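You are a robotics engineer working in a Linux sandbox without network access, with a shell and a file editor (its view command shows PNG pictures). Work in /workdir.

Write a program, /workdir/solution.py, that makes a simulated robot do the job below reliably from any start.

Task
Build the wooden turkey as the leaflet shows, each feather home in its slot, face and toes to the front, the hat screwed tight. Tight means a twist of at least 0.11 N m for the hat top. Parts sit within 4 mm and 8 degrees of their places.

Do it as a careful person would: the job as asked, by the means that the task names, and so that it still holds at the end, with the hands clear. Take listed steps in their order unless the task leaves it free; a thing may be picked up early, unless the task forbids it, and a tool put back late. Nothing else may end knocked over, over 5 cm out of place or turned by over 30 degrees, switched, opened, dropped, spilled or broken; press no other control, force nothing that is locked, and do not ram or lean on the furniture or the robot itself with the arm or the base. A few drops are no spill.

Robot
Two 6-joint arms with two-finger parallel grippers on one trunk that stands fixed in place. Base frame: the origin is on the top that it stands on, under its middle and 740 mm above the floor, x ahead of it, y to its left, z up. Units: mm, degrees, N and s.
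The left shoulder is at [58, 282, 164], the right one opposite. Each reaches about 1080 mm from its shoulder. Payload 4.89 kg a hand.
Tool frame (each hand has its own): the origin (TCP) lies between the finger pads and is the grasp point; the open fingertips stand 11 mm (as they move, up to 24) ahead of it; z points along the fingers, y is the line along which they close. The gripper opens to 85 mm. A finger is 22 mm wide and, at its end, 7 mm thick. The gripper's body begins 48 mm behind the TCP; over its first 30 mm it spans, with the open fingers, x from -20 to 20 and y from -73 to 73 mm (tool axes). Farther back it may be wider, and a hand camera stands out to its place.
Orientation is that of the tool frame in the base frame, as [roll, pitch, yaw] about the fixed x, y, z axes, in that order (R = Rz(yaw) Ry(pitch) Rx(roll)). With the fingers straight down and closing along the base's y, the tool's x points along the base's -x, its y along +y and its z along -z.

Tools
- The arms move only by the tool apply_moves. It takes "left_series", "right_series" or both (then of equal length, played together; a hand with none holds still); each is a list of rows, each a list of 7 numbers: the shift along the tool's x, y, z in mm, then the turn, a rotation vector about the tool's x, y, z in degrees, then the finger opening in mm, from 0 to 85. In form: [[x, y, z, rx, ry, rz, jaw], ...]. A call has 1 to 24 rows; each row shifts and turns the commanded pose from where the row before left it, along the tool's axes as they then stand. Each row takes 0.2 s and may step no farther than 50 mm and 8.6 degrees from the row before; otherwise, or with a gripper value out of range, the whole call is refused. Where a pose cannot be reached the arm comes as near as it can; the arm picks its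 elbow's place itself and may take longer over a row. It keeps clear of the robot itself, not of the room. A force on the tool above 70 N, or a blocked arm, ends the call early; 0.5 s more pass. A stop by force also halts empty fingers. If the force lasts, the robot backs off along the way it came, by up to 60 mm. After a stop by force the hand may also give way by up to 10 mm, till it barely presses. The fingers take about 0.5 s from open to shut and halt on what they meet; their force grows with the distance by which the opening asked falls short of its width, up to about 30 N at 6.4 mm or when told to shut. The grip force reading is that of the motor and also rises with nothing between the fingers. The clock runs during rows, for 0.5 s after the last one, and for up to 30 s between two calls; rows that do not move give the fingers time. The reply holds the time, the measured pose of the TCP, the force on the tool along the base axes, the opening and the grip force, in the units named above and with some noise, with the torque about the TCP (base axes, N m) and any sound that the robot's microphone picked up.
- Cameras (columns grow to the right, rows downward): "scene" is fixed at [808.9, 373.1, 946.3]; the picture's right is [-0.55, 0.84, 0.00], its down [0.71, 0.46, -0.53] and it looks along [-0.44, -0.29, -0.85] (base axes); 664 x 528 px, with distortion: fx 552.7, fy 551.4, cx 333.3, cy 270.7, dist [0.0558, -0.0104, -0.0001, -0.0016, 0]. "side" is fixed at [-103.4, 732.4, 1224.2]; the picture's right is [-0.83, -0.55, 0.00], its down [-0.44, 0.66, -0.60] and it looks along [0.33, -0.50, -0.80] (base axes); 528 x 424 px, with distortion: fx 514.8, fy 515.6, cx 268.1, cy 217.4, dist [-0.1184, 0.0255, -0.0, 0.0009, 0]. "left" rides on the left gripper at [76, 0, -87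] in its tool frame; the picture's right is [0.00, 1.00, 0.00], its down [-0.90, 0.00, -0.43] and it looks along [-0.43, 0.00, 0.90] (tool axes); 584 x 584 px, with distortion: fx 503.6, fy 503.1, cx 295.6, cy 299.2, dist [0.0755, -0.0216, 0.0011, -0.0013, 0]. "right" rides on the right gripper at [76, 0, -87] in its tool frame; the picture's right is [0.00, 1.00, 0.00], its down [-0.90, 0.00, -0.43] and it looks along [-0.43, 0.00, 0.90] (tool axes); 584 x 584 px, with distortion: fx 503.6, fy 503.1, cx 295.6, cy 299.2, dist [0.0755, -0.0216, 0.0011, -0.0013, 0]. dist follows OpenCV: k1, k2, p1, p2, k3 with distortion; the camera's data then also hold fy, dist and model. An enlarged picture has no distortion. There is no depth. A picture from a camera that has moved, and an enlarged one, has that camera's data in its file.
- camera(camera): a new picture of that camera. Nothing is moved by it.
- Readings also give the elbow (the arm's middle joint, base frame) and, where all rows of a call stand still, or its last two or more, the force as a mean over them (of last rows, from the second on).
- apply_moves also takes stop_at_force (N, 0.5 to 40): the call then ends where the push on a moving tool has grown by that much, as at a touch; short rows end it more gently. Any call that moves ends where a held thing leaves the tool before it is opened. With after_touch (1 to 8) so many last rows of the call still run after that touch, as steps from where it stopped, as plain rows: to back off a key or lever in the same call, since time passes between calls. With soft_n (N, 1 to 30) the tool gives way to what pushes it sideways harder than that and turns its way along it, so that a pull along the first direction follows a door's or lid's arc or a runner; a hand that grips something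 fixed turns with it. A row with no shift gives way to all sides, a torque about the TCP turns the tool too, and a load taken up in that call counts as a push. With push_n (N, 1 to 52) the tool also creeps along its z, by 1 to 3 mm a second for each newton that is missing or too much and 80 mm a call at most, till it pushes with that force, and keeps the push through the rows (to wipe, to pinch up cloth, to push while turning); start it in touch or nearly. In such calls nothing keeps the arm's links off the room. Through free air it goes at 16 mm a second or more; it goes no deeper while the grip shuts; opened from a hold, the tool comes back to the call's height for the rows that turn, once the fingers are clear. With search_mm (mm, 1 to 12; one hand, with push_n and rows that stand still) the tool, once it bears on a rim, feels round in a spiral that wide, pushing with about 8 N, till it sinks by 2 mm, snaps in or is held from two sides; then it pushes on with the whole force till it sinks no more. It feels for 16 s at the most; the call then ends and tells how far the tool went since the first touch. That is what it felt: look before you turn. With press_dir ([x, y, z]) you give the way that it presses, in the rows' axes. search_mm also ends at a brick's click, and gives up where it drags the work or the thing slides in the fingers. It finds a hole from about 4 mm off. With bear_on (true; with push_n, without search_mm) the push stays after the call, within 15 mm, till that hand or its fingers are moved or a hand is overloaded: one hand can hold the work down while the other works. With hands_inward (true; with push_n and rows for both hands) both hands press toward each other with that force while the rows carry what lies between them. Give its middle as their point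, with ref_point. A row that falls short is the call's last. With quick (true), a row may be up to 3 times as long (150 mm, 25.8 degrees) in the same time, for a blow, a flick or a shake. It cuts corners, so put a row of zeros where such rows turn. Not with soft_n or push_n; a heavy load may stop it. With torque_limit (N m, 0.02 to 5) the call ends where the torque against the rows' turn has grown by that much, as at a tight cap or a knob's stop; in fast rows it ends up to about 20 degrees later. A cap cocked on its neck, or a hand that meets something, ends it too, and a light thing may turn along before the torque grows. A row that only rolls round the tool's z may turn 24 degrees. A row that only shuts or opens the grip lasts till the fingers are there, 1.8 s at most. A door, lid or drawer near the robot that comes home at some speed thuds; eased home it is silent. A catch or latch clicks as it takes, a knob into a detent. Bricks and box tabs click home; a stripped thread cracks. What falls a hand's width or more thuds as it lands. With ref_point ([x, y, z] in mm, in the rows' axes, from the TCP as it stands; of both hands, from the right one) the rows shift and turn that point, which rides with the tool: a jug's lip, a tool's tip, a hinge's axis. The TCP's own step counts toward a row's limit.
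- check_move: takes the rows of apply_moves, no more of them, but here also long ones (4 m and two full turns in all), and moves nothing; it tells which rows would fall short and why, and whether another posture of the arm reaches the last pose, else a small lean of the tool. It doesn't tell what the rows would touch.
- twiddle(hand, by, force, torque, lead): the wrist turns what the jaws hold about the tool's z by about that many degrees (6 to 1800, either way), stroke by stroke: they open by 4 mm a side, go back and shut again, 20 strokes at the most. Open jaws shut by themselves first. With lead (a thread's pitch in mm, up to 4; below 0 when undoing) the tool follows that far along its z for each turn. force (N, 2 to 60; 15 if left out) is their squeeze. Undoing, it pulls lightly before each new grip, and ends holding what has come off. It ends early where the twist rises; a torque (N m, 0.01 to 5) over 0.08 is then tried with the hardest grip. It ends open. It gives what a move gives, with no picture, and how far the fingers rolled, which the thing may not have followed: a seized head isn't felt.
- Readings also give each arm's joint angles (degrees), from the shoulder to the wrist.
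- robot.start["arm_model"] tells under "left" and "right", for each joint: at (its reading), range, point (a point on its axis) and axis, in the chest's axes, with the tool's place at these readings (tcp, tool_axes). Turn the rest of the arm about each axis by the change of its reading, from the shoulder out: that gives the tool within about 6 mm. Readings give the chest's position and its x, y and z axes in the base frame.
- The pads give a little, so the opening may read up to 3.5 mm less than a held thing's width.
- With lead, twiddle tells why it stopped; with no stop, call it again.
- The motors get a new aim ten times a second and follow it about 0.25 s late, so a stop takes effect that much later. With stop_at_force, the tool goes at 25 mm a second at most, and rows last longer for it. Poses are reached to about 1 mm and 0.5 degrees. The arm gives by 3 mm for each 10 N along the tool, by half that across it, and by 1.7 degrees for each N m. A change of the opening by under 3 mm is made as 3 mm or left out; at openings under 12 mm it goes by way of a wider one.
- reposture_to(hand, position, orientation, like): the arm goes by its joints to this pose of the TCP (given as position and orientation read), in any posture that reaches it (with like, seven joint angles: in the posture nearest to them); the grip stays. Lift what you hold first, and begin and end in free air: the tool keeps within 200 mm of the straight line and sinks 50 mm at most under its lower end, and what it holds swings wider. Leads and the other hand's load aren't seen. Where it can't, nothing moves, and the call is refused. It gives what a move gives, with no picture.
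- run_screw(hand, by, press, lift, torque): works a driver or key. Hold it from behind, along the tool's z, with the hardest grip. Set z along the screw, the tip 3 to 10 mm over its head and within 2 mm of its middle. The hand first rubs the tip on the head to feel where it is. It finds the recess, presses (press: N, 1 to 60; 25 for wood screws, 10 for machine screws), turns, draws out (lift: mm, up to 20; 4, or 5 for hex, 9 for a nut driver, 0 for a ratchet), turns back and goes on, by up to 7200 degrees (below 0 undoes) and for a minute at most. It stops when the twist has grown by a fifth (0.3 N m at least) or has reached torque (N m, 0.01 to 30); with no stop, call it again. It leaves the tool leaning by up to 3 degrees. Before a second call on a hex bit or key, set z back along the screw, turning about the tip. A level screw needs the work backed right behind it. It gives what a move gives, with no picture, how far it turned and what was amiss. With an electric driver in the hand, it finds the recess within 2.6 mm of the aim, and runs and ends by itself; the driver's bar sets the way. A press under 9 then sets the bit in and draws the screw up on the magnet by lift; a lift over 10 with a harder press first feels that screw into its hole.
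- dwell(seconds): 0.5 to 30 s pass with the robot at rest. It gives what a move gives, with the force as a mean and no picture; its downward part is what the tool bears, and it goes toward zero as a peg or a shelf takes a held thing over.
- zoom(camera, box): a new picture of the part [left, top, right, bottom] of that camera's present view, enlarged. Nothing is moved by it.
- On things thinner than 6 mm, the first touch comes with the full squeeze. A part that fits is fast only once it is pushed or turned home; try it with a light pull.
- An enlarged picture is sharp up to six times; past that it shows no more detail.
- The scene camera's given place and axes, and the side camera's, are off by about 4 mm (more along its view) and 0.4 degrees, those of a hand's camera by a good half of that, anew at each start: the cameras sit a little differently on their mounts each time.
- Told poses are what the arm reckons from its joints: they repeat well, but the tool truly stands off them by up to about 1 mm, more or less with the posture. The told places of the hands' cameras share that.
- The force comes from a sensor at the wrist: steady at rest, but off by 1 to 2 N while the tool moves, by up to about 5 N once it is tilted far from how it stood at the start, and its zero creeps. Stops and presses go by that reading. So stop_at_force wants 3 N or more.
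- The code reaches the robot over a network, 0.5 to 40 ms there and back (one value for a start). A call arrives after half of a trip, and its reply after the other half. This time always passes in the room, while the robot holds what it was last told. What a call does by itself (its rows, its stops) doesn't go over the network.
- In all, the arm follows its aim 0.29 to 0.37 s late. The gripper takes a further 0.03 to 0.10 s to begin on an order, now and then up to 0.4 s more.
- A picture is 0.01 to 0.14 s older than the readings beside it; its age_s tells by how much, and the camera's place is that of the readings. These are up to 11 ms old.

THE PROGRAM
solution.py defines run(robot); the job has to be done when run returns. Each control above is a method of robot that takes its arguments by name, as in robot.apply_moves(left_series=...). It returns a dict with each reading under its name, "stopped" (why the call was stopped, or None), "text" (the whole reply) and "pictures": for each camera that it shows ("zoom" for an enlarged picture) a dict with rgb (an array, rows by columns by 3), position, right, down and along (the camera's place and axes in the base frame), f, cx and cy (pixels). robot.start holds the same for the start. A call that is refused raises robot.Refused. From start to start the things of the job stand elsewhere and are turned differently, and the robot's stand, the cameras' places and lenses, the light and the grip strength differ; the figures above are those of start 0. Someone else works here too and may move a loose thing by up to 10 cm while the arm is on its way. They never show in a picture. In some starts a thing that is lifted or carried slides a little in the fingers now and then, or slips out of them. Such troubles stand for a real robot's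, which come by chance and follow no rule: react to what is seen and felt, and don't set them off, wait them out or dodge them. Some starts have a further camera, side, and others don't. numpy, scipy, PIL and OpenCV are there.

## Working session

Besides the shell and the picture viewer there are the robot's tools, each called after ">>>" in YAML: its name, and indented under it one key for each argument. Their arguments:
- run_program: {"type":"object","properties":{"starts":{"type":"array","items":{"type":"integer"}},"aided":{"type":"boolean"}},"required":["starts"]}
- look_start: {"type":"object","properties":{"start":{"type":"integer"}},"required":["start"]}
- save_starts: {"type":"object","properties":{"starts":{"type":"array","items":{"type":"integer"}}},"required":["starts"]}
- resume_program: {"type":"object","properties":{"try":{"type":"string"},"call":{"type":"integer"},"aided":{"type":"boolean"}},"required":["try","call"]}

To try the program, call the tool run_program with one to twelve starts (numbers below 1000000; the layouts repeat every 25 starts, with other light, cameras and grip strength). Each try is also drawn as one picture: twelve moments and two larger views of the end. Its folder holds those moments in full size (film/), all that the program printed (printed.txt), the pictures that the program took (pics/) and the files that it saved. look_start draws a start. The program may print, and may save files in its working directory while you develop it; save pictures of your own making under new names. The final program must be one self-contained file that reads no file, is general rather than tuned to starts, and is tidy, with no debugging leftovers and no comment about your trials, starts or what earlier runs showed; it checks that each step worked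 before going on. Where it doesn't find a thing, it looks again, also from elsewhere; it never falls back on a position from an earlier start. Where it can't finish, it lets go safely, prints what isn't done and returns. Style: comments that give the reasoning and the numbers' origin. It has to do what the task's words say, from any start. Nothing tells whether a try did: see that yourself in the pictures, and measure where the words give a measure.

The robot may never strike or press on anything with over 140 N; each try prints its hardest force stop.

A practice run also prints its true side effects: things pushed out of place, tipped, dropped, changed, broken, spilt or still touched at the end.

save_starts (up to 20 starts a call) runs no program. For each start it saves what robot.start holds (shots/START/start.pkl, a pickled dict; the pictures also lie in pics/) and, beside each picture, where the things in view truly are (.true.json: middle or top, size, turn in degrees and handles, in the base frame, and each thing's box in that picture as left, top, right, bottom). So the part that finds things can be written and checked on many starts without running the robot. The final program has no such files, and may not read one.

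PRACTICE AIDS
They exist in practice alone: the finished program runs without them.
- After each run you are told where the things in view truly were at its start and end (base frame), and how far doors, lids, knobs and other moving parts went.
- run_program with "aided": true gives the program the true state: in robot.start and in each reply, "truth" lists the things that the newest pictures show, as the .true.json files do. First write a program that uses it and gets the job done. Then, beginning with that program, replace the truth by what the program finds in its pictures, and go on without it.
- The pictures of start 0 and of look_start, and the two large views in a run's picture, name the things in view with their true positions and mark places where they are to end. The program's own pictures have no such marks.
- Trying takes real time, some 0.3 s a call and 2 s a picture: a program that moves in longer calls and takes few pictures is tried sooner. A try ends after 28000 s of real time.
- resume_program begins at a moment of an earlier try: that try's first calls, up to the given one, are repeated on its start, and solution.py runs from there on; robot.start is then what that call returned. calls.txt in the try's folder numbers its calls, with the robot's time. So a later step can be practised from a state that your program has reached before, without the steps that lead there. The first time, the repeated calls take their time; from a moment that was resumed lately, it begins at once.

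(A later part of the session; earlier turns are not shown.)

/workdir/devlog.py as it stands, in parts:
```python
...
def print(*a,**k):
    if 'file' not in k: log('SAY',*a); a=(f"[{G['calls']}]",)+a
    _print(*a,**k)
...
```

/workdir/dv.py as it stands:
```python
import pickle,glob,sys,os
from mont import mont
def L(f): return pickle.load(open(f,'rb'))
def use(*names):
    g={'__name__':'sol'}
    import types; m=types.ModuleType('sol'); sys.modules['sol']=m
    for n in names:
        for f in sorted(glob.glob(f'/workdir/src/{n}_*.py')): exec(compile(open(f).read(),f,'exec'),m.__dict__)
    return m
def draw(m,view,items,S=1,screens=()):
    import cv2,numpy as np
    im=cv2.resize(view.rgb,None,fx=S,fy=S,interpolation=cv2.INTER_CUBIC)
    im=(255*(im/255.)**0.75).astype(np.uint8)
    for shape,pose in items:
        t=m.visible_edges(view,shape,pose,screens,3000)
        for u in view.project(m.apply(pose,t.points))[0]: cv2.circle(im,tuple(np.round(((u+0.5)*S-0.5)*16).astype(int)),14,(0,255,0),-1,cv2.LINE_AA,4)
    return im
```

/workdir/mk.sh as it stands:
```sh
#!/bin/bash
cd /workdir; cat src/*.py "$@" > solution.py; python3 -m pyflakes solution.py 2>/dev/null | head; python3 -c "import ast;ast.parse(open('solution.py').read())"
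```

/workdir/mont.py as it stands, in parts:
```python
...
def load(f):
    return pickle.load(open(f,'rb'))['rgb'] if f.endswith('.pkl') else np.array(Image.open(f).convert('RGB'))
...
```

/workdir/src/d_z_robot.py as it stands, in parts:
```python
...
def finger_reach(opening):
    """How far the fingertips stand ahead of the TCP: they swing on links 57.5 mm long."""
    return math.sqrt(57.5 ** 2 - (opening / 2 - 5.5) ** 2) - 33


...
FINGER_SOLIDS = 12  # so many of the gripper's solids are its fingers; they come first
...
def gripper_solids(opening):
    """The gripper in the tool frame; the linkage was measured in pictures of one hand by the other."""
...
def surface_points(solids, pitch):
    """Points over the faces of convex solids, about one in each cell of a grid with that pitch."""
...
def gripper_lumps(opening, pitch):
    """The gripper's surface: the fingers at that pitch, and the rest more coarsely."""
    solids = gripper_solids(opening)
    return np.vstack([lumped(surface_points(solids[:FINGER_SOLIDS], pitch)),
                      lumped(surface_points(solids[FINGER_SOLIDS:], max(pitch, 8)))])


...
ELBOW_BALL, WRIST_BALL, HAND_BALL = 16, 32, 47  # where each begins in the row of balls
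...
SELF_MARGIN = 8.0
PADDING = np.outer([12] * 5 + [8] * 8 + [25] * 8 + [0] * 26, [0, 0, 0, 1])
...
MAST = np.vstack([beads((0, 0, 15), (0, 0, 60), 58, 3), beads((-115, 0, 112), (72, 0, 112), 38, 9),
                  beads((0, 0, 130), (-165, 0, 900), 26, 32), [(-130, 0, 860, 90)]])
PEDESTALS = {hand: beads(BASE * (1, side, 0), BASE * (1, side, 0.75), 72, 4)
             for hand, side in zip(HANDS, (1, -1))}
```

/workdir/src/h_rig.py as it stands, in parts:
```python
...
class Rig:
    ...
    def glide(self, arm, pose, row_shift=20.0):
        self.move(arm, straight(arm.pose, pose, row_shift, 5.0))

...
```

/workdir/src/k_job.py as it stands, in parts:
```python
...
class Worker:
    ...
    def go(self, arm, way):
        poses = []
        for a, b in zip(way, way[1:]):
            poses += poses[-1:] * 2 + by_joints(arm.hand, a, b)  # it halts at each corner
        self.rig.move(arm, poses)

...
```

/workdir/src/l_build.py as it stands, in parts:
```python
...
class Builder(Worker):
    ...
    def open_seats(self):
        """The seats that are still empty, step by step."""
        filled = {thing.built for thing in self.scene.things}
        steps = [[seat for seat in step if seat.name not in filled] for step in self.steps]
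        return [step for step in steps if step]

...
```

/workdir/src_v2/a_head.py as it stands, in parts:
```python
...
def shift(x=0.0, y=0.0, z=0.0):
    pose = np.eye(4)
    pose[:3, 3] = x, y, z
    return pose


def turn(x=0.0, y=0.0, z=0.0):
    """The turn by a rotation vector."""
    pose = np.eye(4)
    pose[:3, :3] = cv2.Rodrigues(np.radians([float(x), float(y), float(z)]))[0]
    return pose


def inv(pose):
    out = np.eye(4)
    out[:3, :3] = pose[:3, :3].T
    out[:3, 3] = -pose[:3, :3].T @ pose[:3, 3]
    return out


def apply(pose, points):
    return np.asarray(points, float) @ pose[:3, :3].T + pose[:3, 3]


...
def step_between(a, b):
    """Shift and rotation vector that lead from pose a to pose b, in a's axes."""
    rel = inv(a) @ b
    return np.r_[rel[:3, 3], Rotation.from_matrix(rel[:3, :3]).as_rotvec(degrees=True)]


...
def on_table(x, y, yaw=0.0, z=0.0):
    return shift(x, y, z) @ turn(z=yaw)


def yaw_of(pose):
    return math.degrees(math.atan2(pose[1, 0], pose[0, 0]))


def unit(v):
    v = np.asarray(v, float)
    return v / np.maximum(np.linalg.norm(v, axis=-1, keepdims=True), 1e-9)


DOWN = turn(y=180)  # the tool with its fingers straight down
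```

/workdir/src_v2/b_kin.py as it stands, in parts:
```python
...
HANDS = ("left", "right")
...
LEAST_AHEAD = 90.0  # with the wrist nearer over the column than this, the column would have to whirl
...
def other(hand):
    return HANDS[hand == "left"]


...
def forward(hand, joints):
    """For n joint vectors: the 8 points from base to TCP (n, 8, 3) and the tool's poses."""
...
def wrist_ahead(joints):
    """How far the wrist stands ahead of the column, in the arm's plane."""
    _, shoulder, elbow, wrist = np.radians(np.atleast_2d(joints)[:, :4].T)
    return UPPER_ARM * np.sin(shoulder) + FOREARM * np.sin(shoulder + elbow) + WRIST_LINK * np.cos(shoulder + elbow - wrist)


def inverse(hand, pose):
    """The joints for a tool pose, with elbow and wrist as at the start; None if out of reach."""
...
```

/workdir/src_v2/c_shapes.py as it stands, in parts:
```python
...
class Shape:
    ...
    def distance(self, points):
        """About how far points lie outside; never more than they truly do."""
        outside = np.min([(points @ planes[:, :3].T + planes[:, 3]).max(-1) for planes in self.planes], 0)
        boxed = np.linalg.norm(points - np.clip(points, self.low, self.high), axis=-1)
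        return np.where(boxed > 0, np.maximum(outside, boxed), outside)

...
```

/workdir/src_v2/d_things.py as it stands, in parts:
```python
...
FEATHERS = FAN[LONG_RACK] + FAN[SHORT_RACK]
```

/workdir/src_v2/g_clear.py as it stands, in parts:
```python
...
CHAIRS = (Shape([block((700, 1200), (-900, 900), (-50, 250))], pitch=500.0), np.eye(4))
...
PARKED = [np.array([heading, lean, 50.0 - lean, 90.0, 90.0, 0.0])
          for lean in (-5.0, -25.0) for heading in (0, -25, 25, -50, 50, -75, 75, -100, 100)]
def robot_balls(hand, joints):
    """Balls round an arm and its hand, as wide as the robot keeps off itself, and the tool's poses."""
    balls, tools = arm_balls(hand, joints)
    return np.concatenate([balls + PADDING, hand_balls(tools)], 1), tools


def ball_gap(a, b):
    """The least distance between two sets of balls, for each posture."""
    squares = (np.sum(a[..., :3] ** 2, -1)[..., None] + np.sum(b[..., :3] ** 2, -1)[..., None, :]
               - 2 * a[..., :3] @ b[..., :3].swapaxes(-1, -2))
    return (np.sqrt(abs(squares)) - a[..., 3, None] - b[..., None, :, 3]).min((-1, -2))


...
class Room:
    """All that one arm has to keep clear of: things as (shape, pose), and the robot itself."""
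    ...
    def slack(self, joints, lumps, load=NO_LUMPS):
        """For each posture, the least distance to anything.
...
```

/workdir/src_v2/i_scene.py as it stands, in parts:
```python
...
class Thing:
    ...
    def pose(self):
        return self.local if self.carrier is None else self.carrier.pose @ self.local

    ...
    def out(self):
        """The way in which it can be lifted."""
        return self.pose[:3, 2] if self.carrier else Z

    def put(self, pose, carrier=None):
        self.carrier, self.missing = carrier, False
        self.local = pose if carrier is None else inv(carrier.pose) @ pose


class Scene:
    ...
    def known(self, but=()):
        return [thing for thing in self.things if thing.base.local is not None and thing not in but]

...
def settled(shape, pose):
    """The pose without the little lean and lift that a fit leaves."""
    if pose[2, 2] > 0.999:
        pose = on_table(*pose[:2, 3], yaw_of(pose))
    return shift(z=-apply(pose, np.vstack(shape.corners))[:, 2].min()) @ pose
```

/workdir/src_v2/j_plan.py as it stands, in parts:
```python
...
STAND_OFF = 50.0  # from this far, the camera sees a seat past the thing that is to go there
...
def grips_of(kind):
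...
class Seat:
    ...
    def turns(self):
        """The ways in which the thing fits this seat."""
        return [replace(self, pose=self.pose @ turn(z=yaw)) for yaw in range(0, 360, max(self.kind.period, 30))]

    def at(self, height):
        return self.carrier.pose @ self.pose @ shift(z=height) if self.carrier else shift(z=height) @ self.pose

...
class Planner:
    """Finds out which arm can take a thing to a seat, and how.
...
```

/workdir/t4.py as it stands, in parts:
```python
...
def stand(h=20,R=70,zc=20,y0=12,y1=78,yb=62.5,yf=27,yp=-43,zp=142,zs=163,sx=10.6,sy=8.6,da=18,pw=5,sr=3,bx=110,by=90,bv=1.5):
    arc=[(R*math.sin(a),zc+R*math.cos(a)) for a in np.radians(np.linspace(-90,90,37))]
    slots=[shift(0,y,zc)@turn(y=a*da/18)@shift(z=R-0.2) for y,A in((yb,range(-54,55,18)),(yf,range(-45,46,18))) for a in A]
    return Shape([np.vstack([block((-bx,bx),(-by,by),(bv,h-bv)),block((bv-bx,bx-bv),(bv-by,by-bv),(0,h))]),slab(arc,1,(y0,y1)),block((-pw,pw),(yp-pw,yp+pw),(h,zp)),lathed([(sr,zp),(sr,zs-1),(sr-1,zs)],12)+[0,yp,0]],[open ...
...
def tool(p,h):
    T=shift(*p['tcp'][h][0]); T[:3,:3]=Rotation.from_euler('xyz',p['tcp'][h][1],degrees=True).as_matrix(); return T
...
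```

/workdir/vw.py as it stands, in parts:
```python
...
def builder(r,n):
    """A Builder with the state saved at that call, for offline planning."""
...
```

```bash
cd /workdir && cat > why.py <<'E'
from vw import *
def parts_of(B,hand,q,opening,but=()):
    """names of the binding constraints"""
    q=np.atleast_2d(q); out={}
    balls,tools=robot_balls(hand,q)
    out['mast']=ball_gap(balls,MAST)[0]-SELF_MARGIN
    out['opedestal']=ball_gap(balls,PEDESTALS[other(hand)])[0]-SELF_MARGIN
    out['pedestal']=ball_gap(balls[:,WRIST_BALL-5:],PEDESTALS[hand])[0]-SELF_MARGIN
    out['upper']=ball_gap(balls[:,WRIST_BALL+5:],balls[:,:ELBOW_BALL])[0]-SELF_MARGIN
    out['fore']=ball_gap(balls[:,HAND_BALL:],balls[:,ELBOW_BALL:WRIST_BALL])[0]-SELF_MARGIN
    out['ahead']=wrist_ahead(q)[0]-LEAST_AHEAD
    links=(balls[:,:HAND_BALL]-PADDING+[0,0,0,5])[0]; L=apply(tools[0],gripper_lumps(opening,4).reshape(-1,3))
    out['table']=min(L[:,2].min(),(links[:,2]-links[:,3]).min())
    for name,(s,p) in [('chairs',CHAIRS)]+[(t.kind.name,(t.kind.bulk or t.kind.shape,t.pose)) for t in B.scene.known(but)]:
        d=s.distance(apply(inv(p),L)); k=d.argmin()
        a=(s.distance(apply(inv(p),links[:,:3]))-links[:,3]).min()
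        if d.min()<3: out[name+str(gripper_lumps(opening,4).reshape(-1,3)[k].round().astype(int).tolist())]=d.min()
        if a<3: out['arm:'+name]=a
    return {k:round(float(v)) for k,v in out.items() if v<3}
def why_seat(B,seat,maxcost=99):
    for hand in HANDS:
        for g in grips_of(seat.kind):
          if g.cost<maxcost:
            for s in seat.turns()[:1] if seat.kind in FEATHERS else seat.turns():
                poses=[s.at(h)@g.tool for h in (s.spare,s.entry+STAND_OFF)]
                if poses[0][2,2]>-0.15: continue
                q=[inverse(hand,p) for p in poses]
                tilt=math.degrees(math.acos(-g.tool[2,2]))
                print(hand,f'w{g.width} cost {g.cost:.1f} tilt {tilt:.0f} z',poses[0][:3,2],'x',poses[0][:3,0],[None if a is None else parts_of(B,hand,a,round(g.width+6)) for a in q])
if __name__=='__main__':
    B=builder(sys.argv[1],sys.argv[2])
    for t in B.scene.loose: print(t.kind.name,t.pose[:2,3].round(),round(yaw_of(t.pose)),end='; ')
    seat=B.open_seats()[0][0]; print(seat.name,seat.at(0)[:3,3],seat.out)
    why_seat(B,seat,float(sys.argv[3]) if len(sys.argv)>3 else 2.5)
E
python3 why.py 25_5 292 | cut -c1-230; python3 why.py 25_8 305 | cut -c1-230
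```

```text
stand [169.  62.] -91; long rack [313. 320.] -104; short rack [ 339. -228.] 87; colour card [488. 376.] 8; leaflet [ 432. -257.] -6; feet [  93. -147.] 34; body [ 232. -109.] 82; wings [396.  35.] 31; head [338. -55.] 101; brim [2
left w8 cost 0.5 tilt 30 z [-0.02 -0.97 -0.26] x [ 0.    0.26 -0.97] [None, None]
left w8 cost 0.1 tilt 15 z [-0.02 -0.87 -0.5 ] x [ 0.01  0.5  -0.87] [None, None]
left w8 cost 0.0 tilt 0 z [-0.01 -0.71 -0.71] x [ 0.01  0.71 -0.71] [{'upper': -41, 'long orange feather[-14, 36, -31]': 0, 'long red feather[14, 37, -31]': 0}, None]
left w8 cost 0.1 tilt 15 z [-0.01 -0.5  -0.87] x [ 0.02  0.87 -0.5 ] [{'long orange feather[-6, 36, -31]': 0}, {'upper': -46}]
left w8 cost 0.5 tilt 30 z [-0.   -0.26 -0.97] x [ 0.02  0.97 -0.26] [{'long orange feather[-6, 36, -31]': 0}, {}]
left w8 cost 1.1 tilt 45 z [-0. -0. -1.] x [ 0.02  1.   -0.  ] [{'long orange feather[-6, 36, -31]': 0}, {}]
left w8 cost 2.0 tilt 60 z [ 0.    0.26 -0.97] x [0.02 0.97 0.26] [{'long orange feather[-9, 37, -22]': 0, 'long yellow feather[-5, 36, -72]': 0}, {}]
left w8 cost 2.0 tilt 60 z [ 0.    0.26 -0.97] x [-0.02 -0.97 -0.26] [{'long orange feather[-6, -36, -31]': 0, 'long yellow feather[14, -36, -79]': 0}, {}]
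left w8 cost 1.1 tilt 45 z [ 0.  0. -1.] x [-0.02 -1.   -0.  ] [{'long orange feather[-6, -36, -31]': 0}, {}]
left w8 cost 0.5 tilt 30 z [-0.   -0.26 -0.97] x [-0.02 -0.97  0.26] [{'long orange feather[-9, -36, -31]': 0}, {}]
left w8 cost 0.1 tilt 15 z [-0.01 -0.5  -0.87] x [-0.02 -0.87  0.5 ] [{'long orange feather[12, -36, -44]': 0}, {'upper': -46}]
left w8 cost 0.0 tilt 0 z [-0.01 -0.71 -0.71] x [-0.01 -0.71  0.71] [{'upper': -41, 'long orange feather[14, -37, -31]': 0, 'long red feather[-14, -36, -31]': 0}, None]
left w8 cost 0.1 tilt 15 z [-0.02 -0.87 -0.5 ] x [-0.01 -0.5   0.87] [None, None]
left w8 cost 0.5 tilt 30 z [-0.02 -0.97 -0.26] x [-0.   -0.26  0.97] [None, None]
left w8 cost 0.5 tilt 0 z [-0.01 -0.71 -0.71] x [ 0.01  0.71 -0.71] [{'upper': -53, 'long orange feather[-14, 37, -22]': 3, 'long red feather[14, 37, -22]': 3}, None]
left w8 cost 0.5 tilt 0 z [-0.01 -0.71 -0.71] x [-0.01 -0.71  0.71] [{'upper': -53, 'long orange feather[14, -37, -22]': 3, 'long red feather[-14, -37, -22]': 3}, None]
right w8 cost 0.5 tilt 30 z [-0.02 -0.97 -0.26] x [ 0.    0.26 -0.97] [None, None]
right w8 cost 0.1 tilt 15 z [-0.02 -0.87 -0.5 ] x [ 0.01  0.5  -0.87] [{'mast': -26, 'long red feather[8, 36, -44]': 0}, None]
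right w8 cost 0.0 tilt 0 z [-0.01 -0.71 -0.71] x [ 0.01  0.71 -0.71] [{'mast': 2, 'long orange feather[-14, 36, -31]': 0, 'long red feather[14, 37, -22]': 0}, {'mast': -20}]
right w8 cost 0.1 tilt 15 z [-0.01 -0.5  -0.87] x [ 0.02  0.87 -0.5 ] [{'long orange feather[-14, 36, -31]': 0}, {}]
right w8 cost 0.5 tilt 30 z [-0.   -0.26 -0.97] x [ 0.02  0.97 -0.26] [{'long orange feather[-6, 36, -31]': 0}, {}]
right w8 cost 1.1 tilt 45 z [-0. -0. -1.] x [ 0.02  1.   -0.  ] [{'long orange feather[-6, 36, -31]': 0}, {}]
right w8 cost 2.0 tilt 60 z [ 0.    0.26 -0.97] x [0.02 0.97 0.26] [{'long orange feather[14, 37, -31]': 0, 'long yellow feather[-5, 36, -72]': 0}, {}]
right w8 cost 2.0 tilt 60 z [ 0.    0.26 -0.97] x [-0.02 -0.97 -0.26] [{'long orange feather[-6, -36, -31]': 0, 'long yellow feather[14, -36, -79]': 0}, {}]
right w8 cost 1.1 tilt 45 z [ 0.  0. -1.] x [-0.02 -1.   -0.  ] [{'long orange feather[-6, -36, -31]': 0}, {}]
right w8 cost 0.5 tilt 30 z [-0.   -0.26 -0.97] x [-0.02 -0.97  0.26] [{'long orange feather[-9, -36, -31]': 0}, {}]
right w8 cost 0.1 tilt 15 z [-0.01 -0.5  -0.87] x [-0.02 -0.87  0.5 ] [{'long orange feather[12, -36, -44]': 0}, {}]
right w8 cost 0.0 tilt 0 z [-0.01 -0.71 -0.71] x [-0.01 -0.71  0.71] [{'mast': 2, 'long orange feather[14, -37, -31]': 0, 'long red feather[-14, -36, -31]': 0}, {'mast': -20}]
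right w8 cost 0.1 tilt 15 z [-0.02 -0.87 -0.5 ] x [-0.01 -0.5   0.87] [{'mast': -26, 'long red feather[-9, -36, -31]': 0}, None]
right w8 cost 0.5 tilt 30 z [-0.02 -0.97 -0.26] x [-0.   -0.26  0.97] [{'mast': -39, 'long red feather[-9, -36, -31]': 0}, None]
right w8 cost 0.5 tilt 0 z [-0.01 -0.71 -0.71] x [ 0.01  0.71 -0.71] [{'mast': -2, 'long orange feather[-14, 37, -22]': 3, 'long red feather[14, 37, -22]': 3}, {'mast': -26}]
right w8 cost 0.5 tilt 0 z [-0.01 -0.71 -0.71] x [-0.01 -0.71  0.71] [{'mast': -2, 'long orange feather[14, -37, -22]': 3, 'long red feather[-14, -37, -22]': 3}, {'mast': -26}]
stand [232. -35.] -171; long rack [397. 231.] -115; short rack [ 309. -310.] 118; colour card [539. 285.] 4; leaflet [ 510. -348.] -4; feet [ 155. -227.] 171; body [ 430. -101.] 72; wings [486.  38.] 124; head [ 438. -449.] -79; b
left w8 cost 2.0 tilt 60 z [-0.26 -0.04 -0.97] x [ 0.95  0.15 -0.26] [{'long orange feather[-14, 36, -31]': 0, 'long yellow feather[14, 36, -79]': 0}, {}]
left w8 cost 1.1 tilt 45 z [-0. -0. -1.] x [ 0.99  0.16 -0.  ] [{'long orange feather[-6, 36, -31]': 0}, {}]
left w8 cost 0.5 tilt 30 z [ 0.26  0.04 -0.97] x [0.95 0.15 0.26] [{'mast': 1, 'long orange feather[-6, 36, -31]': 0}, {'mast': -8}]
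left w8 cost 0.1 tilt 15 z [ 0.49  0.08 -0.87] x [0.86 0.14 0.5 ] [{'mast': -31, 'long orange feather[8, 36, -44]': 0}, {'mast': -59}]
left w8 cost 0.0 tilt 0 z [ 0.7   0.11 -0.71] x [0.7  0.11 0.71] [{'mast': -66, 'long orange feather[14, 37, -31]': 0, 'long red feather[-14, 36, -31]': 0}, {'mast': -63}]
left w8 cost 0.1 tilt 15 z [ 0.86  0.14 -0.5 ] x [0.49 0.08 0.87] [{'mast': -67, 'fore': 2, 'long red feather[-14, 36, -31]': 0}, {'mast': -47, 'fore': -10}]
left w8 cost 0.5 tilt 30 z [ 0.95  0.15 -0.26] x [0.26 0.04 0.97] [{'mast': -45, 'fore': -22, 'long red feather[-9, 36, -31]': 0}, {'mast': -33, 'fore': -37}]
left w8 cost 0.5 tilt 30 z [ 0.95  0.15 -0.26] x [-0.26 -0.04 -0.97] [{'mast': -45, 'fore': -1, 'long red feather[-9, -36, -31]': 0}, {'mast': -33, 'fore': 2}]
left w8 cost 0.1 tilt 15 z [ 0.86  0.14 -0.5 ] x [-0.49 -0.08 -0.87] [{'mast': -67, 'long red feather[8, -36, -44]': 0}, {'mast': -47}]
left w8 cost 0.0 tilt 0 z [ 0.7   0.11 -0.71] x [-0.7  -0.11 -0.71] [{'mast': -66, 'long orange feather[-14, -36, -31]': 0, 'long red feather[14, -37, -31]': 0}, {'mast': -63}]
left w8 cost 0.1 tilt 15 z [ 0.49  0.08 -0.87] x [-0.86 -0.14 -0.5 ] [{'mast': -31, 'long orange feather[-9, -36, -31]': 0}, {'mast': -59}]
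left w8 cost 0.5 tilt 30 z [ 0.26  0.04 -0.97] x [-0.95 -0.15 -0.26] [{'mast': 1, 'long orange feather[-9, -36, -31]': 0}, {'mast': -8}]
left w8 cost 1.1 tilt 45 z [ 0.  0. -1.] x [-0.99 -0.16 -0.  ] [{'long orange feather[-9, -36, -31]': 0}, {}]
left w8 cost 2.0 tilt 60 z [-0.26 -0.04 -0.97] x [-0.95 -0.15  0.26] [{'long orange feather[-1, -37, -22]': 0, 'long yellow feather[-5, -36, -72]': 0}, {}]
left w8 cost 0.5 tilt 0 z [ 0.7   0.11 -0.71] x [0.7  0.11 0.71] [{'mast': -70, 'long orange feather[14, 37, -22]': 3, 'long red feather[-14, 37, -22]': 3}, {'mast': -60}]
left w8 cost 0.5 tilt 0 z [ 0.7   0.11 -0.71] x [-0.7  -0.11 -0.71] [{'mast': -70, 'long orange feather[-14, -37, -22]': 3, 'long red feather[14, -37, -22]': 3}, {'mast': -60}]
right w8 cost 2.0 tilt 60 z [-0.26 -0.04 -0.97] x [ 0.95  0.15 -0.26] [{'long orange feather[-14, 36, -31]': 0, 'long yellow feather[14, 36, -79]': 0}, {}]
right w8 cost 1.1 tilt 45 z [-0. -0. -1.] x [ 0.99  0.16 -0.  ] [{'long orange feather[-6, 36, -31]': 0}, {}]
right w8 cost 0.5 tilt 30 z [ 0.26  0.04 -0.97] x [0.95 0.15 0.26] [{'mast': 1, 'long orange feather[-6, 36, -31]': 0}, {}]
right w8 cost 0.1 tilt 15 z [ 0.49  0.08 -0.87] x [0.86 0.14 0.5 ] [{'mast': -12, 'long orange feather[12, 36, -44]': 0}, {}]
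right w8 cost 0.0 tilt 0 z [ 0.7   0.11 -0.71] x [0.7  0.11 0.71] [{'mast': -23, 'long orange feather[14, 37, -31]': 0, 'long red feather[-14, 36, -31]': 0}, {'mast': 1}]
right w8 cost 0.1 tilt 15 z [ 0.86  0.14 -0.5 ] x [0.49 0.08 0.87] [{'mast': -34, 'long red feather[-14, 36, -31]': 0}, {'mast': -4}]
right w8 cost 0.5 tilt 30 z [ 0.95  0.15 -0.26] x [0.26 0.04 0.97] [{'mast': -40, 'fore': -3, 'long red feather[-6, 36, -31]': 0}, {'mast': -8, 'fore': -4}]
right w8 cost 0.5 tilt 30 z [ 0.95  0.15 -0.26] x [-0.26 -0.04 -0.97] [{'mast': -40, 'fore': -3, 'long red feather[-9, -36, -31]': 0}, {'mast': -8, 'fore': -4}]
right w8 cost 0.1 tilt 15 z [ 0.86  0.14 -0.5 ] x [-0.49 -0.08 -0.87] [{'mast': -34, 'long red feather[8, -36, -44]': 0}, {'mast': -4}]
right w8 cost 0.0 tilt 0 z [ 0.7   0.11 -0.71] x [-0.7  -0.11 -0.71] [{'mast': -23, 'long orange feather[-14, -36, -31]': 0, 'long red feather[14, -37, -31]': 0}, {'mast': 1}]
right w8 cost 0.1 tilt 15 z [ 0.49  0.08 -0.87] x [-0.86 -0.14 -0.5 ] [{'mast': -12, 'long orange feather[-9, -36, -31]': 0}, {}]
right w8 cost 0.5 tilt 30 z [ 0.26  0.04 -0.97] x [-0.95 -0.15 -0.26] [{'mast': 1, 'long orange feather[-9, -36, -31]': 0}, {}]
right w8 cost 1.1 tilt 45 z [ 0.  0. -1.] x [-0.99 -0.16 -0.  ] [{'long orange feather[-9, -36, -31]': 0}, {}]
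right w8 cost 2.0 tilt 60 z [-0.26 -0.04 -0.97] x [-0.95 -0.15  0.26] [{'long orange feather[-1, -37, -22]': 0, 'long yellow feather[-5, -36, -72]': 0}, {}]
right w8 cost 0.5 tilt 0 z [ 0.7   0.11 -0.71] x [0.7  0.11 0.71] [{'mast': -18, 'long orange feather[14, 37, -22]': 3, 'long red feather[-14, 37, -22]': 3}, {'mast': -1}]
right w8 cost 0.5 tilt 0 z [ 0.7   0.11 -0.71] x [-0.7  -0.11 -0.71] [{'mast': -18, 'long orange feather[-14, -37, -22]': 3, 'long red feather[14, -37, -22]': 3}, {'mast': -1}]
```

```bash
cd /workdir && ls shots; python3 - <<'E'
import json,glob,pickle
for s in range(13):
    f=glob.glob(f'shots/{s}/pics/*scene*.true.json')
    if not f: print(s,'-'); continue
    d=json.load(open(f[0])); d=d if isinstance(d,list) else d.get('things',d)
    for t in d:
        if 'stand' in str(t.get('name')): print(s,{k:v for k,v in t.items() if k in('middle','turn','turn_deg','turned')})
st=pickle.load(open('shots/0/start.pkl','rb'))
print([j['range'] for j in st['arm_model']['left']['joints']] if 'joints' in st['arm_model']['left'] else st['arm_model']['left'].keys())
E
```

```text
0
1
10
11
12
2
3
4
5
6
7
8
9
0 {}
1 {}
2 {}
3 {}
4 {}
5 {}
6 {}
7 {}
8 {}
9 {}
10 {}
11 {}
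12 {}
dict_keys(['at', 'range', 'point', 'axis', 'slides', 'tcp', 'tool_axes'])
```

```bash
cd /workdir && python3 - <<'E'
import json,glob,pickle
for s in range(13):
    f=glob.glob(f'shots/{s}/pics/*scene*.true.json')
    d=json.load(open(f[0])); d=d if isinstance(d,list) else d.get('things',d)
    for t in d:
        if 'stand' in str(t.get('name')): print(s,[v for k,v in t.items() if k not in('name','size','box')])
st=pickle.load(open('shots/0/start.pkl','rb'))
print(st['arm_model']['left']['range'])
E
ls runs; sed -n 1,25p t13.py; ls *.pkl
```

```text
0 [[245.0, 82.0, 81.0], -91.0, 0, [0.0, 163.0]]
1 [[505.0, 82.0, 81.0], -170.0, 0, [0.0, 163.0]]
2 [[368.0, -88.0, 81.0], 12.0, 0, [0.0, 163.0]]
3 [[190.0, 20.0, 81.0], -90.0, 0, [0.0, 163.0]]
4 [[225.0, -118.0, 81.0], -170.0, 0, [0.0, 163.0]]
5 [[168.0, 63.0, 81.0], -92.0, 0, [0.0, 163.0]]
6 [[367.0, -1.0, 81.0], 96.0, 0, [0.0, 163.0]]
7 [[383.0, 145.0, 81.0], -95.0, 0, [0.0, 163.0]]
8 [[231.0, -34.0, 81.0], -171.0, 0, [0.0, 163.0]]
9 [[267.0, 78.0, 81.0], -85.0, 0, [0.0, 163.0]]
10 [[290.0, -30.0, 81.0], -90.0, 0, [0.0, 163.0]]
11 [[301.0, 118.0, 81.0], -90.0, 0, [0.0, 163.0]]
12 [[399.0, -123.0, 81.0], 89.0, 0, [0.0, 163.0]]
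[[-170.0, 170.0], [-95.0, 112.0], [0.0, 0.0], [2.0, 164.0], [-66.0, 273.0], [-170.0, 170.0], [-175.0, 175.0]]
002_start1
003_start3
004_start3
005_start3
006_start3
007_start3
008_start0
008_start7
009_start1
009_start10
009_start11
009_start12
009_start2
009_start3
009_start4
009_start5
009_start6
009_start8
009_start9
010_start10
010_start4
010_start5
011_start3
012_start0
013_start0
014_start0
015_start0
016_start2
017_start0
018_start0
019_start0
020_start0
021_start0
022_start2
022_start4
022_start5
022_start6
023_start0
024_start0
025_start10
025_start4
025_start5
025_start7
025_start8
025_start9
from dv import *
m=use(*'abcdefghij'); globals().update({k:v for k,v in vars(m).items() if not k.startswith('__')})
np.set_printoptions(precision=1,suppress=True,linewidth=160)
import time
def scene_of(s):
    F=L(f'v/found{s}.pkl'); sc=Scene()
    for t in sc.loose: t.put(settled(t.kind.shape,F[t.kind.name]) if t not in sc.cards else F[t.kind.name])
    return sc
if __name__=='__main__':
  st=L('shots/0/start.pkl')
  for s in sys.argv[1:]:
    sc=scene_of(s); arms=[Arm(h,st) for h in HANDS]; t0=time.time(); out=[]
    for a in arms: a.joints=PARKED[0]
    for step in turkey(sc):
      while step:
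        pl=Planner(sc)
        for i,(kind,seat) in enumerate(step):
            things=[t for t in sc.known() if t.kind is kind and not t.built]
            p=pl.best(arms,things,seat.turns(kind))
            if p: break
        step.pop(i)
        if p is None:
            can=[a.hand[0] for a in arms if any(g and pl.opening_for(a.hand,things[0],g) for g in (above_table(g,things[0].pose) for g in grips_of(kind)))]
            out.append('!!'+kind.name.replace(' feather','').replace(' ','_')+':'+''.join(can)); t=things[0]
        else:ls: cannot access '*.pkl': No such file or directory
```

```bash
cd /workdir && cat > sim.py <<'E'
"""Offline walk through the whole job with the planner only."""
from why import *
import time
def fresh(s):
    B=builder('25_5',0); F=L(f'v/found{s}.pkl'); sc=B.scene
    for t in sc.loose: t.put(settled(t.kind.shape,F[t.kind.name]) if t not in sc.cards else F[t.kind.name])
    sc.region=np.array([[-60.,-700],[660,700]]); B.surveys=2
    for a in B.arms: a.joints=PARKED[0]; a.pose=forward(a.hand,a.joints)[1][0]
    return B
def fill(B,n):
    for step in B.steps[:n]:
        for seat in step:
            t=next(t for t in B.scene.things if t.kind is seat.kind and not t.built); t.put(seat.at(0),seat.carrier); t.built=seat.name
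if __name__=='__main__':
  for s in sys.argv[1:]:
    B=fresh(s); fill(B,1); print('layout',s,B.scene.stand.pose[:2,3].round(),round(yaw_of(B.scene.stand.pose)))
    P=Planner(B.scene,B.arms)
    for seat in B.steps[1][:2]:
        res=[]
        for hand in HANDS:
            for g in grips_of(seat.kind):
                tool=g.tool; poses=[seat.at(h)@tool for h in (0,seat.entry+12,seat.entry+STAND_OFF)]
                if poses[0][2,2]>-0.15: continue
                sl=P.slack(P.room(hand),poses,round(g.width),round(g.width+6))
                if sl[0]>0: res.append(f"{hand[0]}{g.width:.0f}/{math.degrees(math.acos(-tool[2,2])):.0f}:"+','.join(f'{x:.0f}' for x in sl))
        print('  ',seat.name[-6:],' '.join(sorted(set(res))))
E
python3 sim.py 0 1 3 4 5 8 9 10 11 | cut -c1-260
```

```text
layout 0 [246.  83.] -91
   slot 1 l28/0:17,15,8 l28/15:1,9,27 l8/0:3,-15,-24 r28/0:13,5,-3 r28/15:1,9,-inf r28/60:4,-1,-8 r8/0:3,3,-inf
   slot 6 l28/0:17,19,27 l28/15:1,9,27 l28/15:25,25,28 l28/30:14,25,29 l28/30:25,25,29 l28/45:9,18,18 l8/0:3,16,29 r28/0:17,19,27 r28/15:1,-inf,-inf r28/15:1,9,27 r28/15:24,9,3 r28/30:14,6,-inf r28/30:25,6,-inf r28/45:26,26,8 r28/60:3,26,30 r8/0:3,16,29
layout 1 [501.  81.] -170
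   slot 1 
   slot 6 l28/0:17,19,27 l28/0:6,4,2 l28/15:1,9,27 l28/15:25,25,25 l28/15:25,25,28 l28/30:25,25,29 l28/45:26,26,30 l28/60:27,27,30 l8/0:3,16,29 r28/0:17,19,20 r28/0:17,19,27 r28/15:1,9,27 r28/15:25,25,28 r28/30:22,22,22 r28/60:17,19,21 r28/75:24,26,29 r8/0:3,1
layout 3 [191.  19.] -90
   slot 1 l28/15:1,7,4 l28/15:1,9,21 l8/0:3,-10,-31 r28/0:17,16,5 r28/15:1,9,22 r28/15:23,13,0 r28/30:25,21,8 r28/45:24,24,24 r28/60:7,7,7 r8/0:3,13,1
   slot 6 l28/0:17,19,25 l28/15:1,9,27 l28/15:25,25,26 l28/30:25,25,29 l28/45:10,23,24 l28/45:23,23,24 l8/0:3,16,22 r28/15:1,9,27
layout 4 [ 228. -117.] -168
   slot 1 l28/0:17,19,27 l28/15:1,9,27 l28/15:25,25,28 l28/30:25,25,29 l28/45:26,26,30 l28/60:27,27,30 l8/0:3,16,29 r28/0:17,19,27 r28/15:1,9,27 r28/15:25,25,28 r28/30:25,25,29 r28/45:26,26,30 r28/60:24,22,20 r28/60:27,27,30 r28/75:28,28,30 r28/75:6,4,1 r8/0:3
   slot 6 l28/15:1,9,27 r28/15:15,-inf,-inf r28/15:4,12,23
layout 5 [167.  65.] -92
   slot 1 l28/15:1,-16,-37 r28/15:1,9,1 r28/45:8,-1,-13 r28/60:10,10,6
   slot 6 l28/0:17,19,27 l28/15:1,9,27 l28/15:25,25,28 l28/30:22,25,29 l8/0:3,16,29 r28/15:1,9,-inf r28/15:1,9,27
layout 8 [232. -34.] -170
   slot 1 l28/0:17,19,27 l28/15:1,9,27 l28/15:25,25,28 l28/30:25,25,29 l28/45:26,26,30 l28/60:27,27,30 l28/75:2,-inf,-inf l28/75:2,28,30 l8/0:3,16,29 r28/0:17,19,27 r28/15:1,9,27 r28/15:25,25,28 r28/30:25,25,29 r28/45:26,26,30 r28/60:27,27,25 r28/60:27,27,30 r
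   slot 6 r28/0:2,-13,-29 r28/0:2,4,9
layout 9 [268.  79.] -85
   slot 1 l28/0:17,13,-2 l28/15:1,9,23 l28/15:1,9,27 l8/0:3,-13,-27 r28/0:11,3,-8 r28/15:1,9,-inf r28/30:1,-9,-21 r28/45:9,3,-6 r28/60:2,2,2 r8/0:3,-1,-11
   slot 6 l28/0:17,19,27 l28/15:1,9,27 l28/15:25,25,28 l28/30:25,25,29 l28/45:19,19,20 l8/0:3,16,29 r28/0:17,19,-inf r28/0:17,19,27 r28/15:1,9,27 r28/15:25,25,28 r28/30:25,12,-5 r28/45:22,26,-inf r28/45:26,26,-inf r28/60:11,18,25 r28/60:12,27,25 r8/0:3,16,29
layout 10 [289. -29.] -90
   slot 1 l28/0:17,-inf,-inf l28/0:17,19,27 l28/15:1,9,27 l28/15:4,1,13 l28/45:6,-inf,-inf l28/60:27,5,-inf l8/0:3,16,29 r28/0:17,19,27 r28/15:1,9,27 r28/15:25,25,28 r28/30:25,25,29 r28/45:17,17,17 r28/60:2,2,2 r8/0:3,16,29
   slot 6 l28/0:17,19,26 l28/15:1,9,27 l28/15:25,21,11 l28/30:25,19,9 l28/45:17,18,18 l28/60:2,2,3 l8/0:3,16,24 r28/0:17,19,27 r28/15:1,9,27 r8/0:3,16,29
layout 11 [298. 121.] -89
   slot 1 l28/0:17,19,27 l28/0:5,3,11 l28/15:1,9,27 l8/0:3,14,10 r28/0:17,-inf,-inf r8/0:3,-inf,-inf
   slot 6 l28/0:10,19,27 l28/15:1,9,27 l28/15:11,24,28 l28/30:16,24,29 l28/45:15,15,16 l8/0:3,16,29 r28/0:10,19,27 r28/15:1,9,-inf r28/15:1,9,27 r28/15:11,24,28 r28/30:16,24,29 r28/45:24,24,30 r8/0:3,16,29
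```

```bash
cd /workdir && grep -l check_move *.py; f=$(grep -l check_move x*.py | head -1); cat $f | head -50; grep -l "short" runs/01*/printed.txt | head; cat > t32.py <<'E'
from sim import *
for s,k in ((1,0),(4,1),(5,0),(8,1),(9,0),(0,0)):
    B=fresh(s); fill(B,1); seat=B.steps[1][k]; print('layout',s)
    for hand in HANDS:
        for g in grips_of(seat.kind):
            if g.width==8 and abs(g.cost-0.5)<1e-6:
                r=[]
                for h in (0,31):
                    q=inverse(hand,seat.at(h)@g.tool); r.append(None if q is None else {k:v for k,v in parts_of(B,hand,q,14).items() if 'feather' not in k})
                print('  ',hand,r)
E
python3 t32.py | cut -c1-200
```

```text
solution.py
x3.py

def run(robot):
    B=Builder(robot); rig=B.rig; Lf,Rt=B.arms; rng=np.random.default_rng(1); data=[]
    for a in B.arms: rig.glide(a, shift(z=480-a.pose[2,3])@a.aim,46)
    idles=[PARKED[0],PARKED[4],PARKED[3],PARKED[9+6],inverse('left',on_table(350,150,0,420)@DOWN),inverse('left',on_table(420,200,100,400)@turn(y=20)@DOWN)]
    for qi in idles:
        B.go(Lf,B.way(Lf,qi))
        n=0
        while n<130:
            near=n%3
            p=[rng.uniform(-60,600),rng.uniform(-600,600),rng.uniform(20,650)] if near==0 else [rng.uniform(-60,280),rng.uniform(-400,400),rng.uniform(20,220)] if near==1 else Lf.pose[:3,3]*[.7,1,.6]+rng.normal(0,200,3)
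            T=shift(*p)@turn(z=rng.uniform(0,360))@turn(y=rng.uniform(0,50))@turn(z=rng.uniform(0,360))@DOWN
            q=inverse('right',T)
            if q is None or p[2]<15: continue
            qs=np.linspace(Rt.joints,q,25)[1:]
            if Room('right',[],Lf.joints).slack(qs,gripper_lumps(85,10)).min()>29: continue
            qs=qs[:1+max(np.flatnonzero(np.ones(24)))]
            ps=list(forward('right',qs)[1])
            rows=[[*map(float,step_between(a,b)),85.] for a,b in zip([Rt.aim,*ps],ps)]
            try: r=robot.check_move(right_series=rows)
            except robot.Refused as e: print(e); n+=1; continue
            data.append((Lf.joints,qs,r['text'])); n+=1
    pickle.dump(data,open('probe.pkl','wb'))
    for d in data[:3]: print(d[2][:600])
runs/012_start0/printed.txt
runs/013_start0/printed.txt
runs/014_start0/printed.txt
runs/015_start0/printed.txt
runs/016_start2/printed.txt
runs/017_start0/printed.txt
runs/019_start0/printed.txt
layout 1
   left [{'chairs[104, 16, -109]': -61, 'arm:chairs': -56}, {'chairs[104, 16, -109]': -82, 'arm:chairs': -58}]
   left [{'chairs[-59, -18, -129]': -43, 'arm:chairs': -56}, {'chairs[-59, -8, -121]': -58, 'arm:chairs': -58}]
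   right [None, None]
   right [None, None]
layout 4
   left [{'mast': -3}, {}]
   left [{'mast': -3}, {}]
   right [None, {}]
   right [None, {}]
layout 5
   left [{'upper': -57, 'ahead': 3}, None]
   left [{'upper': -57, 'ahead': 3}, None]
   right [{'mast': -3}, {'mast': -13}]
   right [{'mast': -3}, {'mast': -13}]
layout 8
   left [{'mast': -69}, {'mast': -57}]
   left [{'mast': -69}, {'mast': -57}]
   right [{'mast': -17}, {'mast': -7}]
   right [{'mast': -17}, {'mast': -7}]
layout 9
   left [{}, {'upper': -12}]
   left [{}, {'upper': -12}]
   right [{}, {'mast': 0}]
   right [{}, {'mast': 0}]
layout 0
   left [{}, {'upper': -14}]
   left [{}, {'upper': -14}]
   right [{}, {}]
   right [{}, {}]
```

```bash
cd /workdir && cat > t33.py <<'E'
from sim import *
B=fresh(10); fill(B,1)
longs=[t for t in B.scene.things if t.built]
pts=surface_points(gripper_solids(13)[:FINGER_SOLIDS+1],1.2)
for seat in (B.steps[1][0],):
  print(seat.name)
  for depth in (12,9):
    for tilt in (0,5,10,15,20):
        row=[]
        for off in (-6,-4,-2,0,2,4,6):
            tool=shift(off,0,88-depth)@turn(y=tilt)@DOWN@shift(z=-finger_reach(8))
            d=min(min(t.kind.shape.distance(apply(inv(t.pose)@seat.at(h)@tool,pts)).min() for t in longs) for h in (0,4,8))
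            c=min(min(t.kind.bulk.distance(apply(inv(t.pose)@seat.at(h)@tool,pts)).min() for t in longs) for h in (0,4,8))
            row.append(f'{d:5.1f}/{c:4.1f}')
        print(depth,tilt,(seat.at(0)@tool)[2,2].round(2),' '.join(row))
E
python3 t33.py
```

```text
short purple feather in slot 1
12 0 -0.71  -3.6/-0.0  -3.6/-0.0  -3.1/ 0.7  -1.6/ 2.0  -3.1/ 0.7  -3.6/-0.0  -3.6/-0.0
12 5 -0.77  -2.7/ 1.4  -2.1/ 1.4  -3.6/ 0.2  -3.6/-0.0  -3.6/-0.0  -4.0/-0.2  -4.0/-0.4
12 10 -0.82  -3.6/-0.0  -3.6/-0.0  -4.0/-0.4  -4.0/-0.4  -4.0/-0.4  -4.0/-0.4  -4.0/-0.4
12 15 -0.87  -4.0/-0.4  -4.0/-0.4  -4.0/-0.4  -4.0/-0.4  -4.0/-0.4  -4.0/-0.4  -4.0/-0.4
12 20 -0.91  -4.0/-0.4  -4.0/-0.4  -4.0/-0.4  -4.0/-0.4  -4.0/-0.4  -4.0/-0.4  -3.8/-0.2
9 0 -0.71  -3.6/ 0.2  -2.7/ 1.2  -1.6/ 2.4  -0.5/ 3.5  -1.6/ 2.4  -2.7/ 1.2  -3.6/ 0.2
9 5 -0.77  -0.9/ 3.1  -0.8/ 3.0  -2.2/ 1.9  -3.2/ 0.5  -3.6/-0.0  -3.6/-0.0  -3.6/-0.0
9 10 -0.82  -3.0/ 0.9  -3.6/-0.0  -3.6/-0.0  -3.7/-0.0  -4.0/-0.0  -4.0/-0.3  -4.0/-0.1
9 15 -0.87  -4.0/-0.4  -4.0/-0.4  -4.0/-0.4  -4.0/-0.4  -4.0/-0.4  -4.0/-0.4  -4.0/-0.0
9 20 -0.91  -4.0/-0.4  -4.0/-0.4  -4.0/-0.4  -4.0/-0.4  -4.0/-0.4  -4.0/-0.3  -3.6/-0.0
```

```bash
cd /workdir && f=$(ls runs/*/probe.pkl | tail -1); echo $f; python3 - <<E
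import pickle,collections,re
d=pickle.load(open('$f','rb'))
c=collections.Counter(re.sub(r'[-0-9.]+','N',l)[:200] for x in d for l in x[2].split('\n'))
for k,v in c.most_common(12): print(v,k)
E
```

```text
runs/015_start0/probe.pkl
344 every row is in reach
26 right hand would fall short: row N (row N: the arm would meet the robot's body; short by N mm and N degrees; no clear posture reaches the last pose from here; it does with the tool turned by [N, N, N]
22 right hand would fall short: row N, N, N, N (row N: the arm would meet the other arm; short by N mm and N degrees; no clear posture reaches the last pose from here)
21 right hand would fall short: row N, N, N (row N: the arm would meet the other arm; short by N mm and N degrees; no clear posture reaches the last pose from here)
20 right hand would fall short: row N (row N: the arm would meet the other arm; short by N mm and N degrees; no clear posture reaches the last pose from here; it does with the tool turned by [N, N, N] de
18 right hand would fall short: row N, N, N (row N: the arm would meet the robot's body; short by N mm and N degrees; no clear posture reaches the last pose from here; it does with the tool turned by [N,
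17 right hand would fall short: row N, N (row N: the arm would meet the robot's body; short by N mm and N degrees; no clear posture reaches the last pose from here; it does with the tool turned by [N, N,
14 right hand would fall short: row N, N, N, N, N (row N: the arm would meet the other arm; short by N mm and N degrees; no clear posture reaches the last pose from here)
14 right hand would fall short: row N, N, N, N, N, N, N, N, N (row N: the arm would meet the other arm; short by N mm and N degrees; no clear posture reaches the last pose from here; it does with the too
13 right hand would fall short: row N, N (row N: the arm would meet the other arm; short by N mm and N degrees; no clear posture reaches the last pose from here)
13 right hand would fall short: row N, N, N, N, N, N, N, N, N (row N: the arm would meet the other arm; short by N mm and N degrees; another posture of the arm reaches the last pose)
13 right hand would fall short: row N, N, N, N, N, N, N, N, N, N (row N: the arm would meet the other arm; short by N mm and N degrees; another posture of the arm reaches the last pose)
```

```bash
cd /workdir && cat > t34.py <<'E'
from sim import *
rng=np.random.default_rng(0); out=[]
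B=fresh(10); fill(B,1)
def own(hand,T):
    q=inverse(hand,T)
    if q is None: return None
    balls=robot_balls(hand,q[None])[0]
    return dict(mast=ball_gap(balls,MAST)[0],upper=ball_gap(balls[:,WRIST_BALL+5:],balls[:,:ELBOW_BALL])[0],ped=ball_gap(balls[:,WRIST_BALL-5:],PEDESTALS[hand])[0],fore=ball_gap(balls[:,HAND_BALL:],balls[:,ELBOW_BALL:WRIST_BALL])[0])
cnt={}
while len(out)<160:
    B.scene.stand.put(on_table(rng.uniform(160,330),rng.uniform(-130,150),rng.choice([-90,180,0,90])+rng.uniform(-12,12)))
    seat=rng.choice([*B.steps[1][:4],*B.steps[0][:2]]); g=rng.choice([g for g in grips_of(seat.kind) if g.cost<4.2]); hand='right'
    T=seat.at(rng.uniform(0,40))@g.tool
    if T[2,2]>-0.3: continue
    o=own(hand,T)
    if o is None: continue
    k=min(o,key=o.get)
    if not -15<o[k]<15 or cnt.get(k,0)>90: continue
    gs=[own(hand,shift(*d)@T) for d in np.eye(3)]
    if None in gs: continue
    gr=unit([x[k]-o[k] for x in gs]); n=np.linalg.norm([x[k]-o[k] for x in gs])
    line=[shift(*gr*(s-o[k])/n)@T for s in np.arange(24,-40,-4)]
    qs=[inverse(hand,p) for p in line]
    if any(q is None for q in qs[:10]) or min(own(hand,line[0]).values())<18: continue
    way=np.linspace(PARKED[0],qs[0],9)[1:]
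    if Room(hand,[],PARKED[4]).slack(way,gripper_lumps(14,10)).min()<8: continue
    cnt[k]=cnt.get(k,0)+1
    out.append((k,list(forward(hand,way)[1]),line,[own(hand,p) for p in line]))
print(cnt); pickle.dump(out,open('v/probes.pkl','wb'))
open('x5.py','w').write('''
PROBES=%r
def run(robot):
    B=Builder(robot); rig=B.rig; Lf,Rt=B.arms; data=[]
    for a in B.arms: rig.glide(a, shift(z=480-a.pose[2,3])@a.pose,46)
    B.go(Lf,B.way(Lf,PARKED[2])); Rt.jaw=14; B.go(Rt,B.way(Rt,PARKED[0]))
    for ps in PROBES:
        ps=[np.array(p) for p in ps]
        rows=[[*map(float,step_between(a,b)),14.] for a,b in zip([Rt.pose,*ps],ps)]
        try: data.append(robot.check_move(right_series=rows)['text'])
        except robot.Refused as e: data.append(str(e))
    pickle.dump(data,open('probe.pkl','wb'))
'''%[[p.round(5).tolist() for p in a+b] for _,a,b,_ in out])
E
python3 t34.py && ./mk.sh devlog.py x5.py
```

```text
{'mast': 91, 'upper': 64, 'fore': 5}
```

>>> run_program:
  starts: [0]

```text
start 0: the program ran to its end; ended at 12 s after 164 calls; force stops 0; side effects: none; picture: runs/026_start0/film.png
truly, at the start (base frame, mm): turkey stand middle [245.0, 82.0, 81.0], turned -91.0 degrees; red feather middle [308.0, 331.0, 75.0], turned -107.0 degrees; orange feather middle [356.0, 492.0, 75.0], turned -107.0 degrees; yellow feather middle [393.0, 393.0, 75.0], turned -107.0 degrees; green feather middle [324.0, 385.0, 75.0], turned -107.0 degrees; yellow feather middle [377.0, 340.0, 75.0], turned -107.0 degrees; orange feather middle [340.0, 439.0, 75.0], turned -107.0 degrees; red feather middle [410.0, 447.0, 75.0], turned -107.0 degrees; purple feather middle [377.0, -163.0, 51.0], turned -62.0 degrees; cream feather middle [309.0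, -172.0, 51.0], turned -62.0 degrees; blue feather middle [354.0, -121.0, 51.0], turned -62.0 degrees; blue feather middle [286.0, -130.0, 51.0], turned -62.0 degrees; cream feather middle [399.0, -206.0, 51.0], turned -62.0 degrees; purple feather middle [331.0, -214.0, 51.0], turned -62.0 degrees; orange feet middle [152.0, 276.0, 5.0], turned -6.0 degrees; turkey body middle [36.0, -280.0, 28.0], turned -138.0 degrees
truly, at the end (base frame, mm): turkey stand middle [245.0, 82.0, 81.0], turned -91.0 degrees; red feather middle [308.0, 331.0, 75.0], turned -107.0 degrees; orange feather middle [356.0, 492.0, 75.0], turned -107.0 degrees; yellow feather middle [393.0, 393.0, 75.0], turned -107.0 degrees; green feather middle [324.0, 385.0, 75.0], turned -107.0 degrees; yellow feather middle [377.0, 340.0, 75.0], turned -107.0 degrees; orange feather middle [340.0, 439.0, 75.0], turned -107.0 degrees; red feather middle [410.0, 447.0, 75.0], turned -107.0 degrees; purple feather middle [377.0, -163.0, 51.0], turned -62.0 degrees; cream feather middle [309.0, -172.0, 51.0], turned -62.0 degrees; blue feather middle [354.0, -121.0, 51.0], turned -62.0 degrees; blue feather middle [286.0, -130.0, 51.0], turned -62.0 degrees; cream feather middle [399.0, -206.0, 51.0], turned -62.0 degrees; purple feather middle [331.0, -214.0, 51.0], turned -62.0 degrees; orange feet middle [152.0, 276.0, 5.0], turned -6.0 degrees; turkey body middle [36.0, -280.0, 28.0], turned -138.0 degrees
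```

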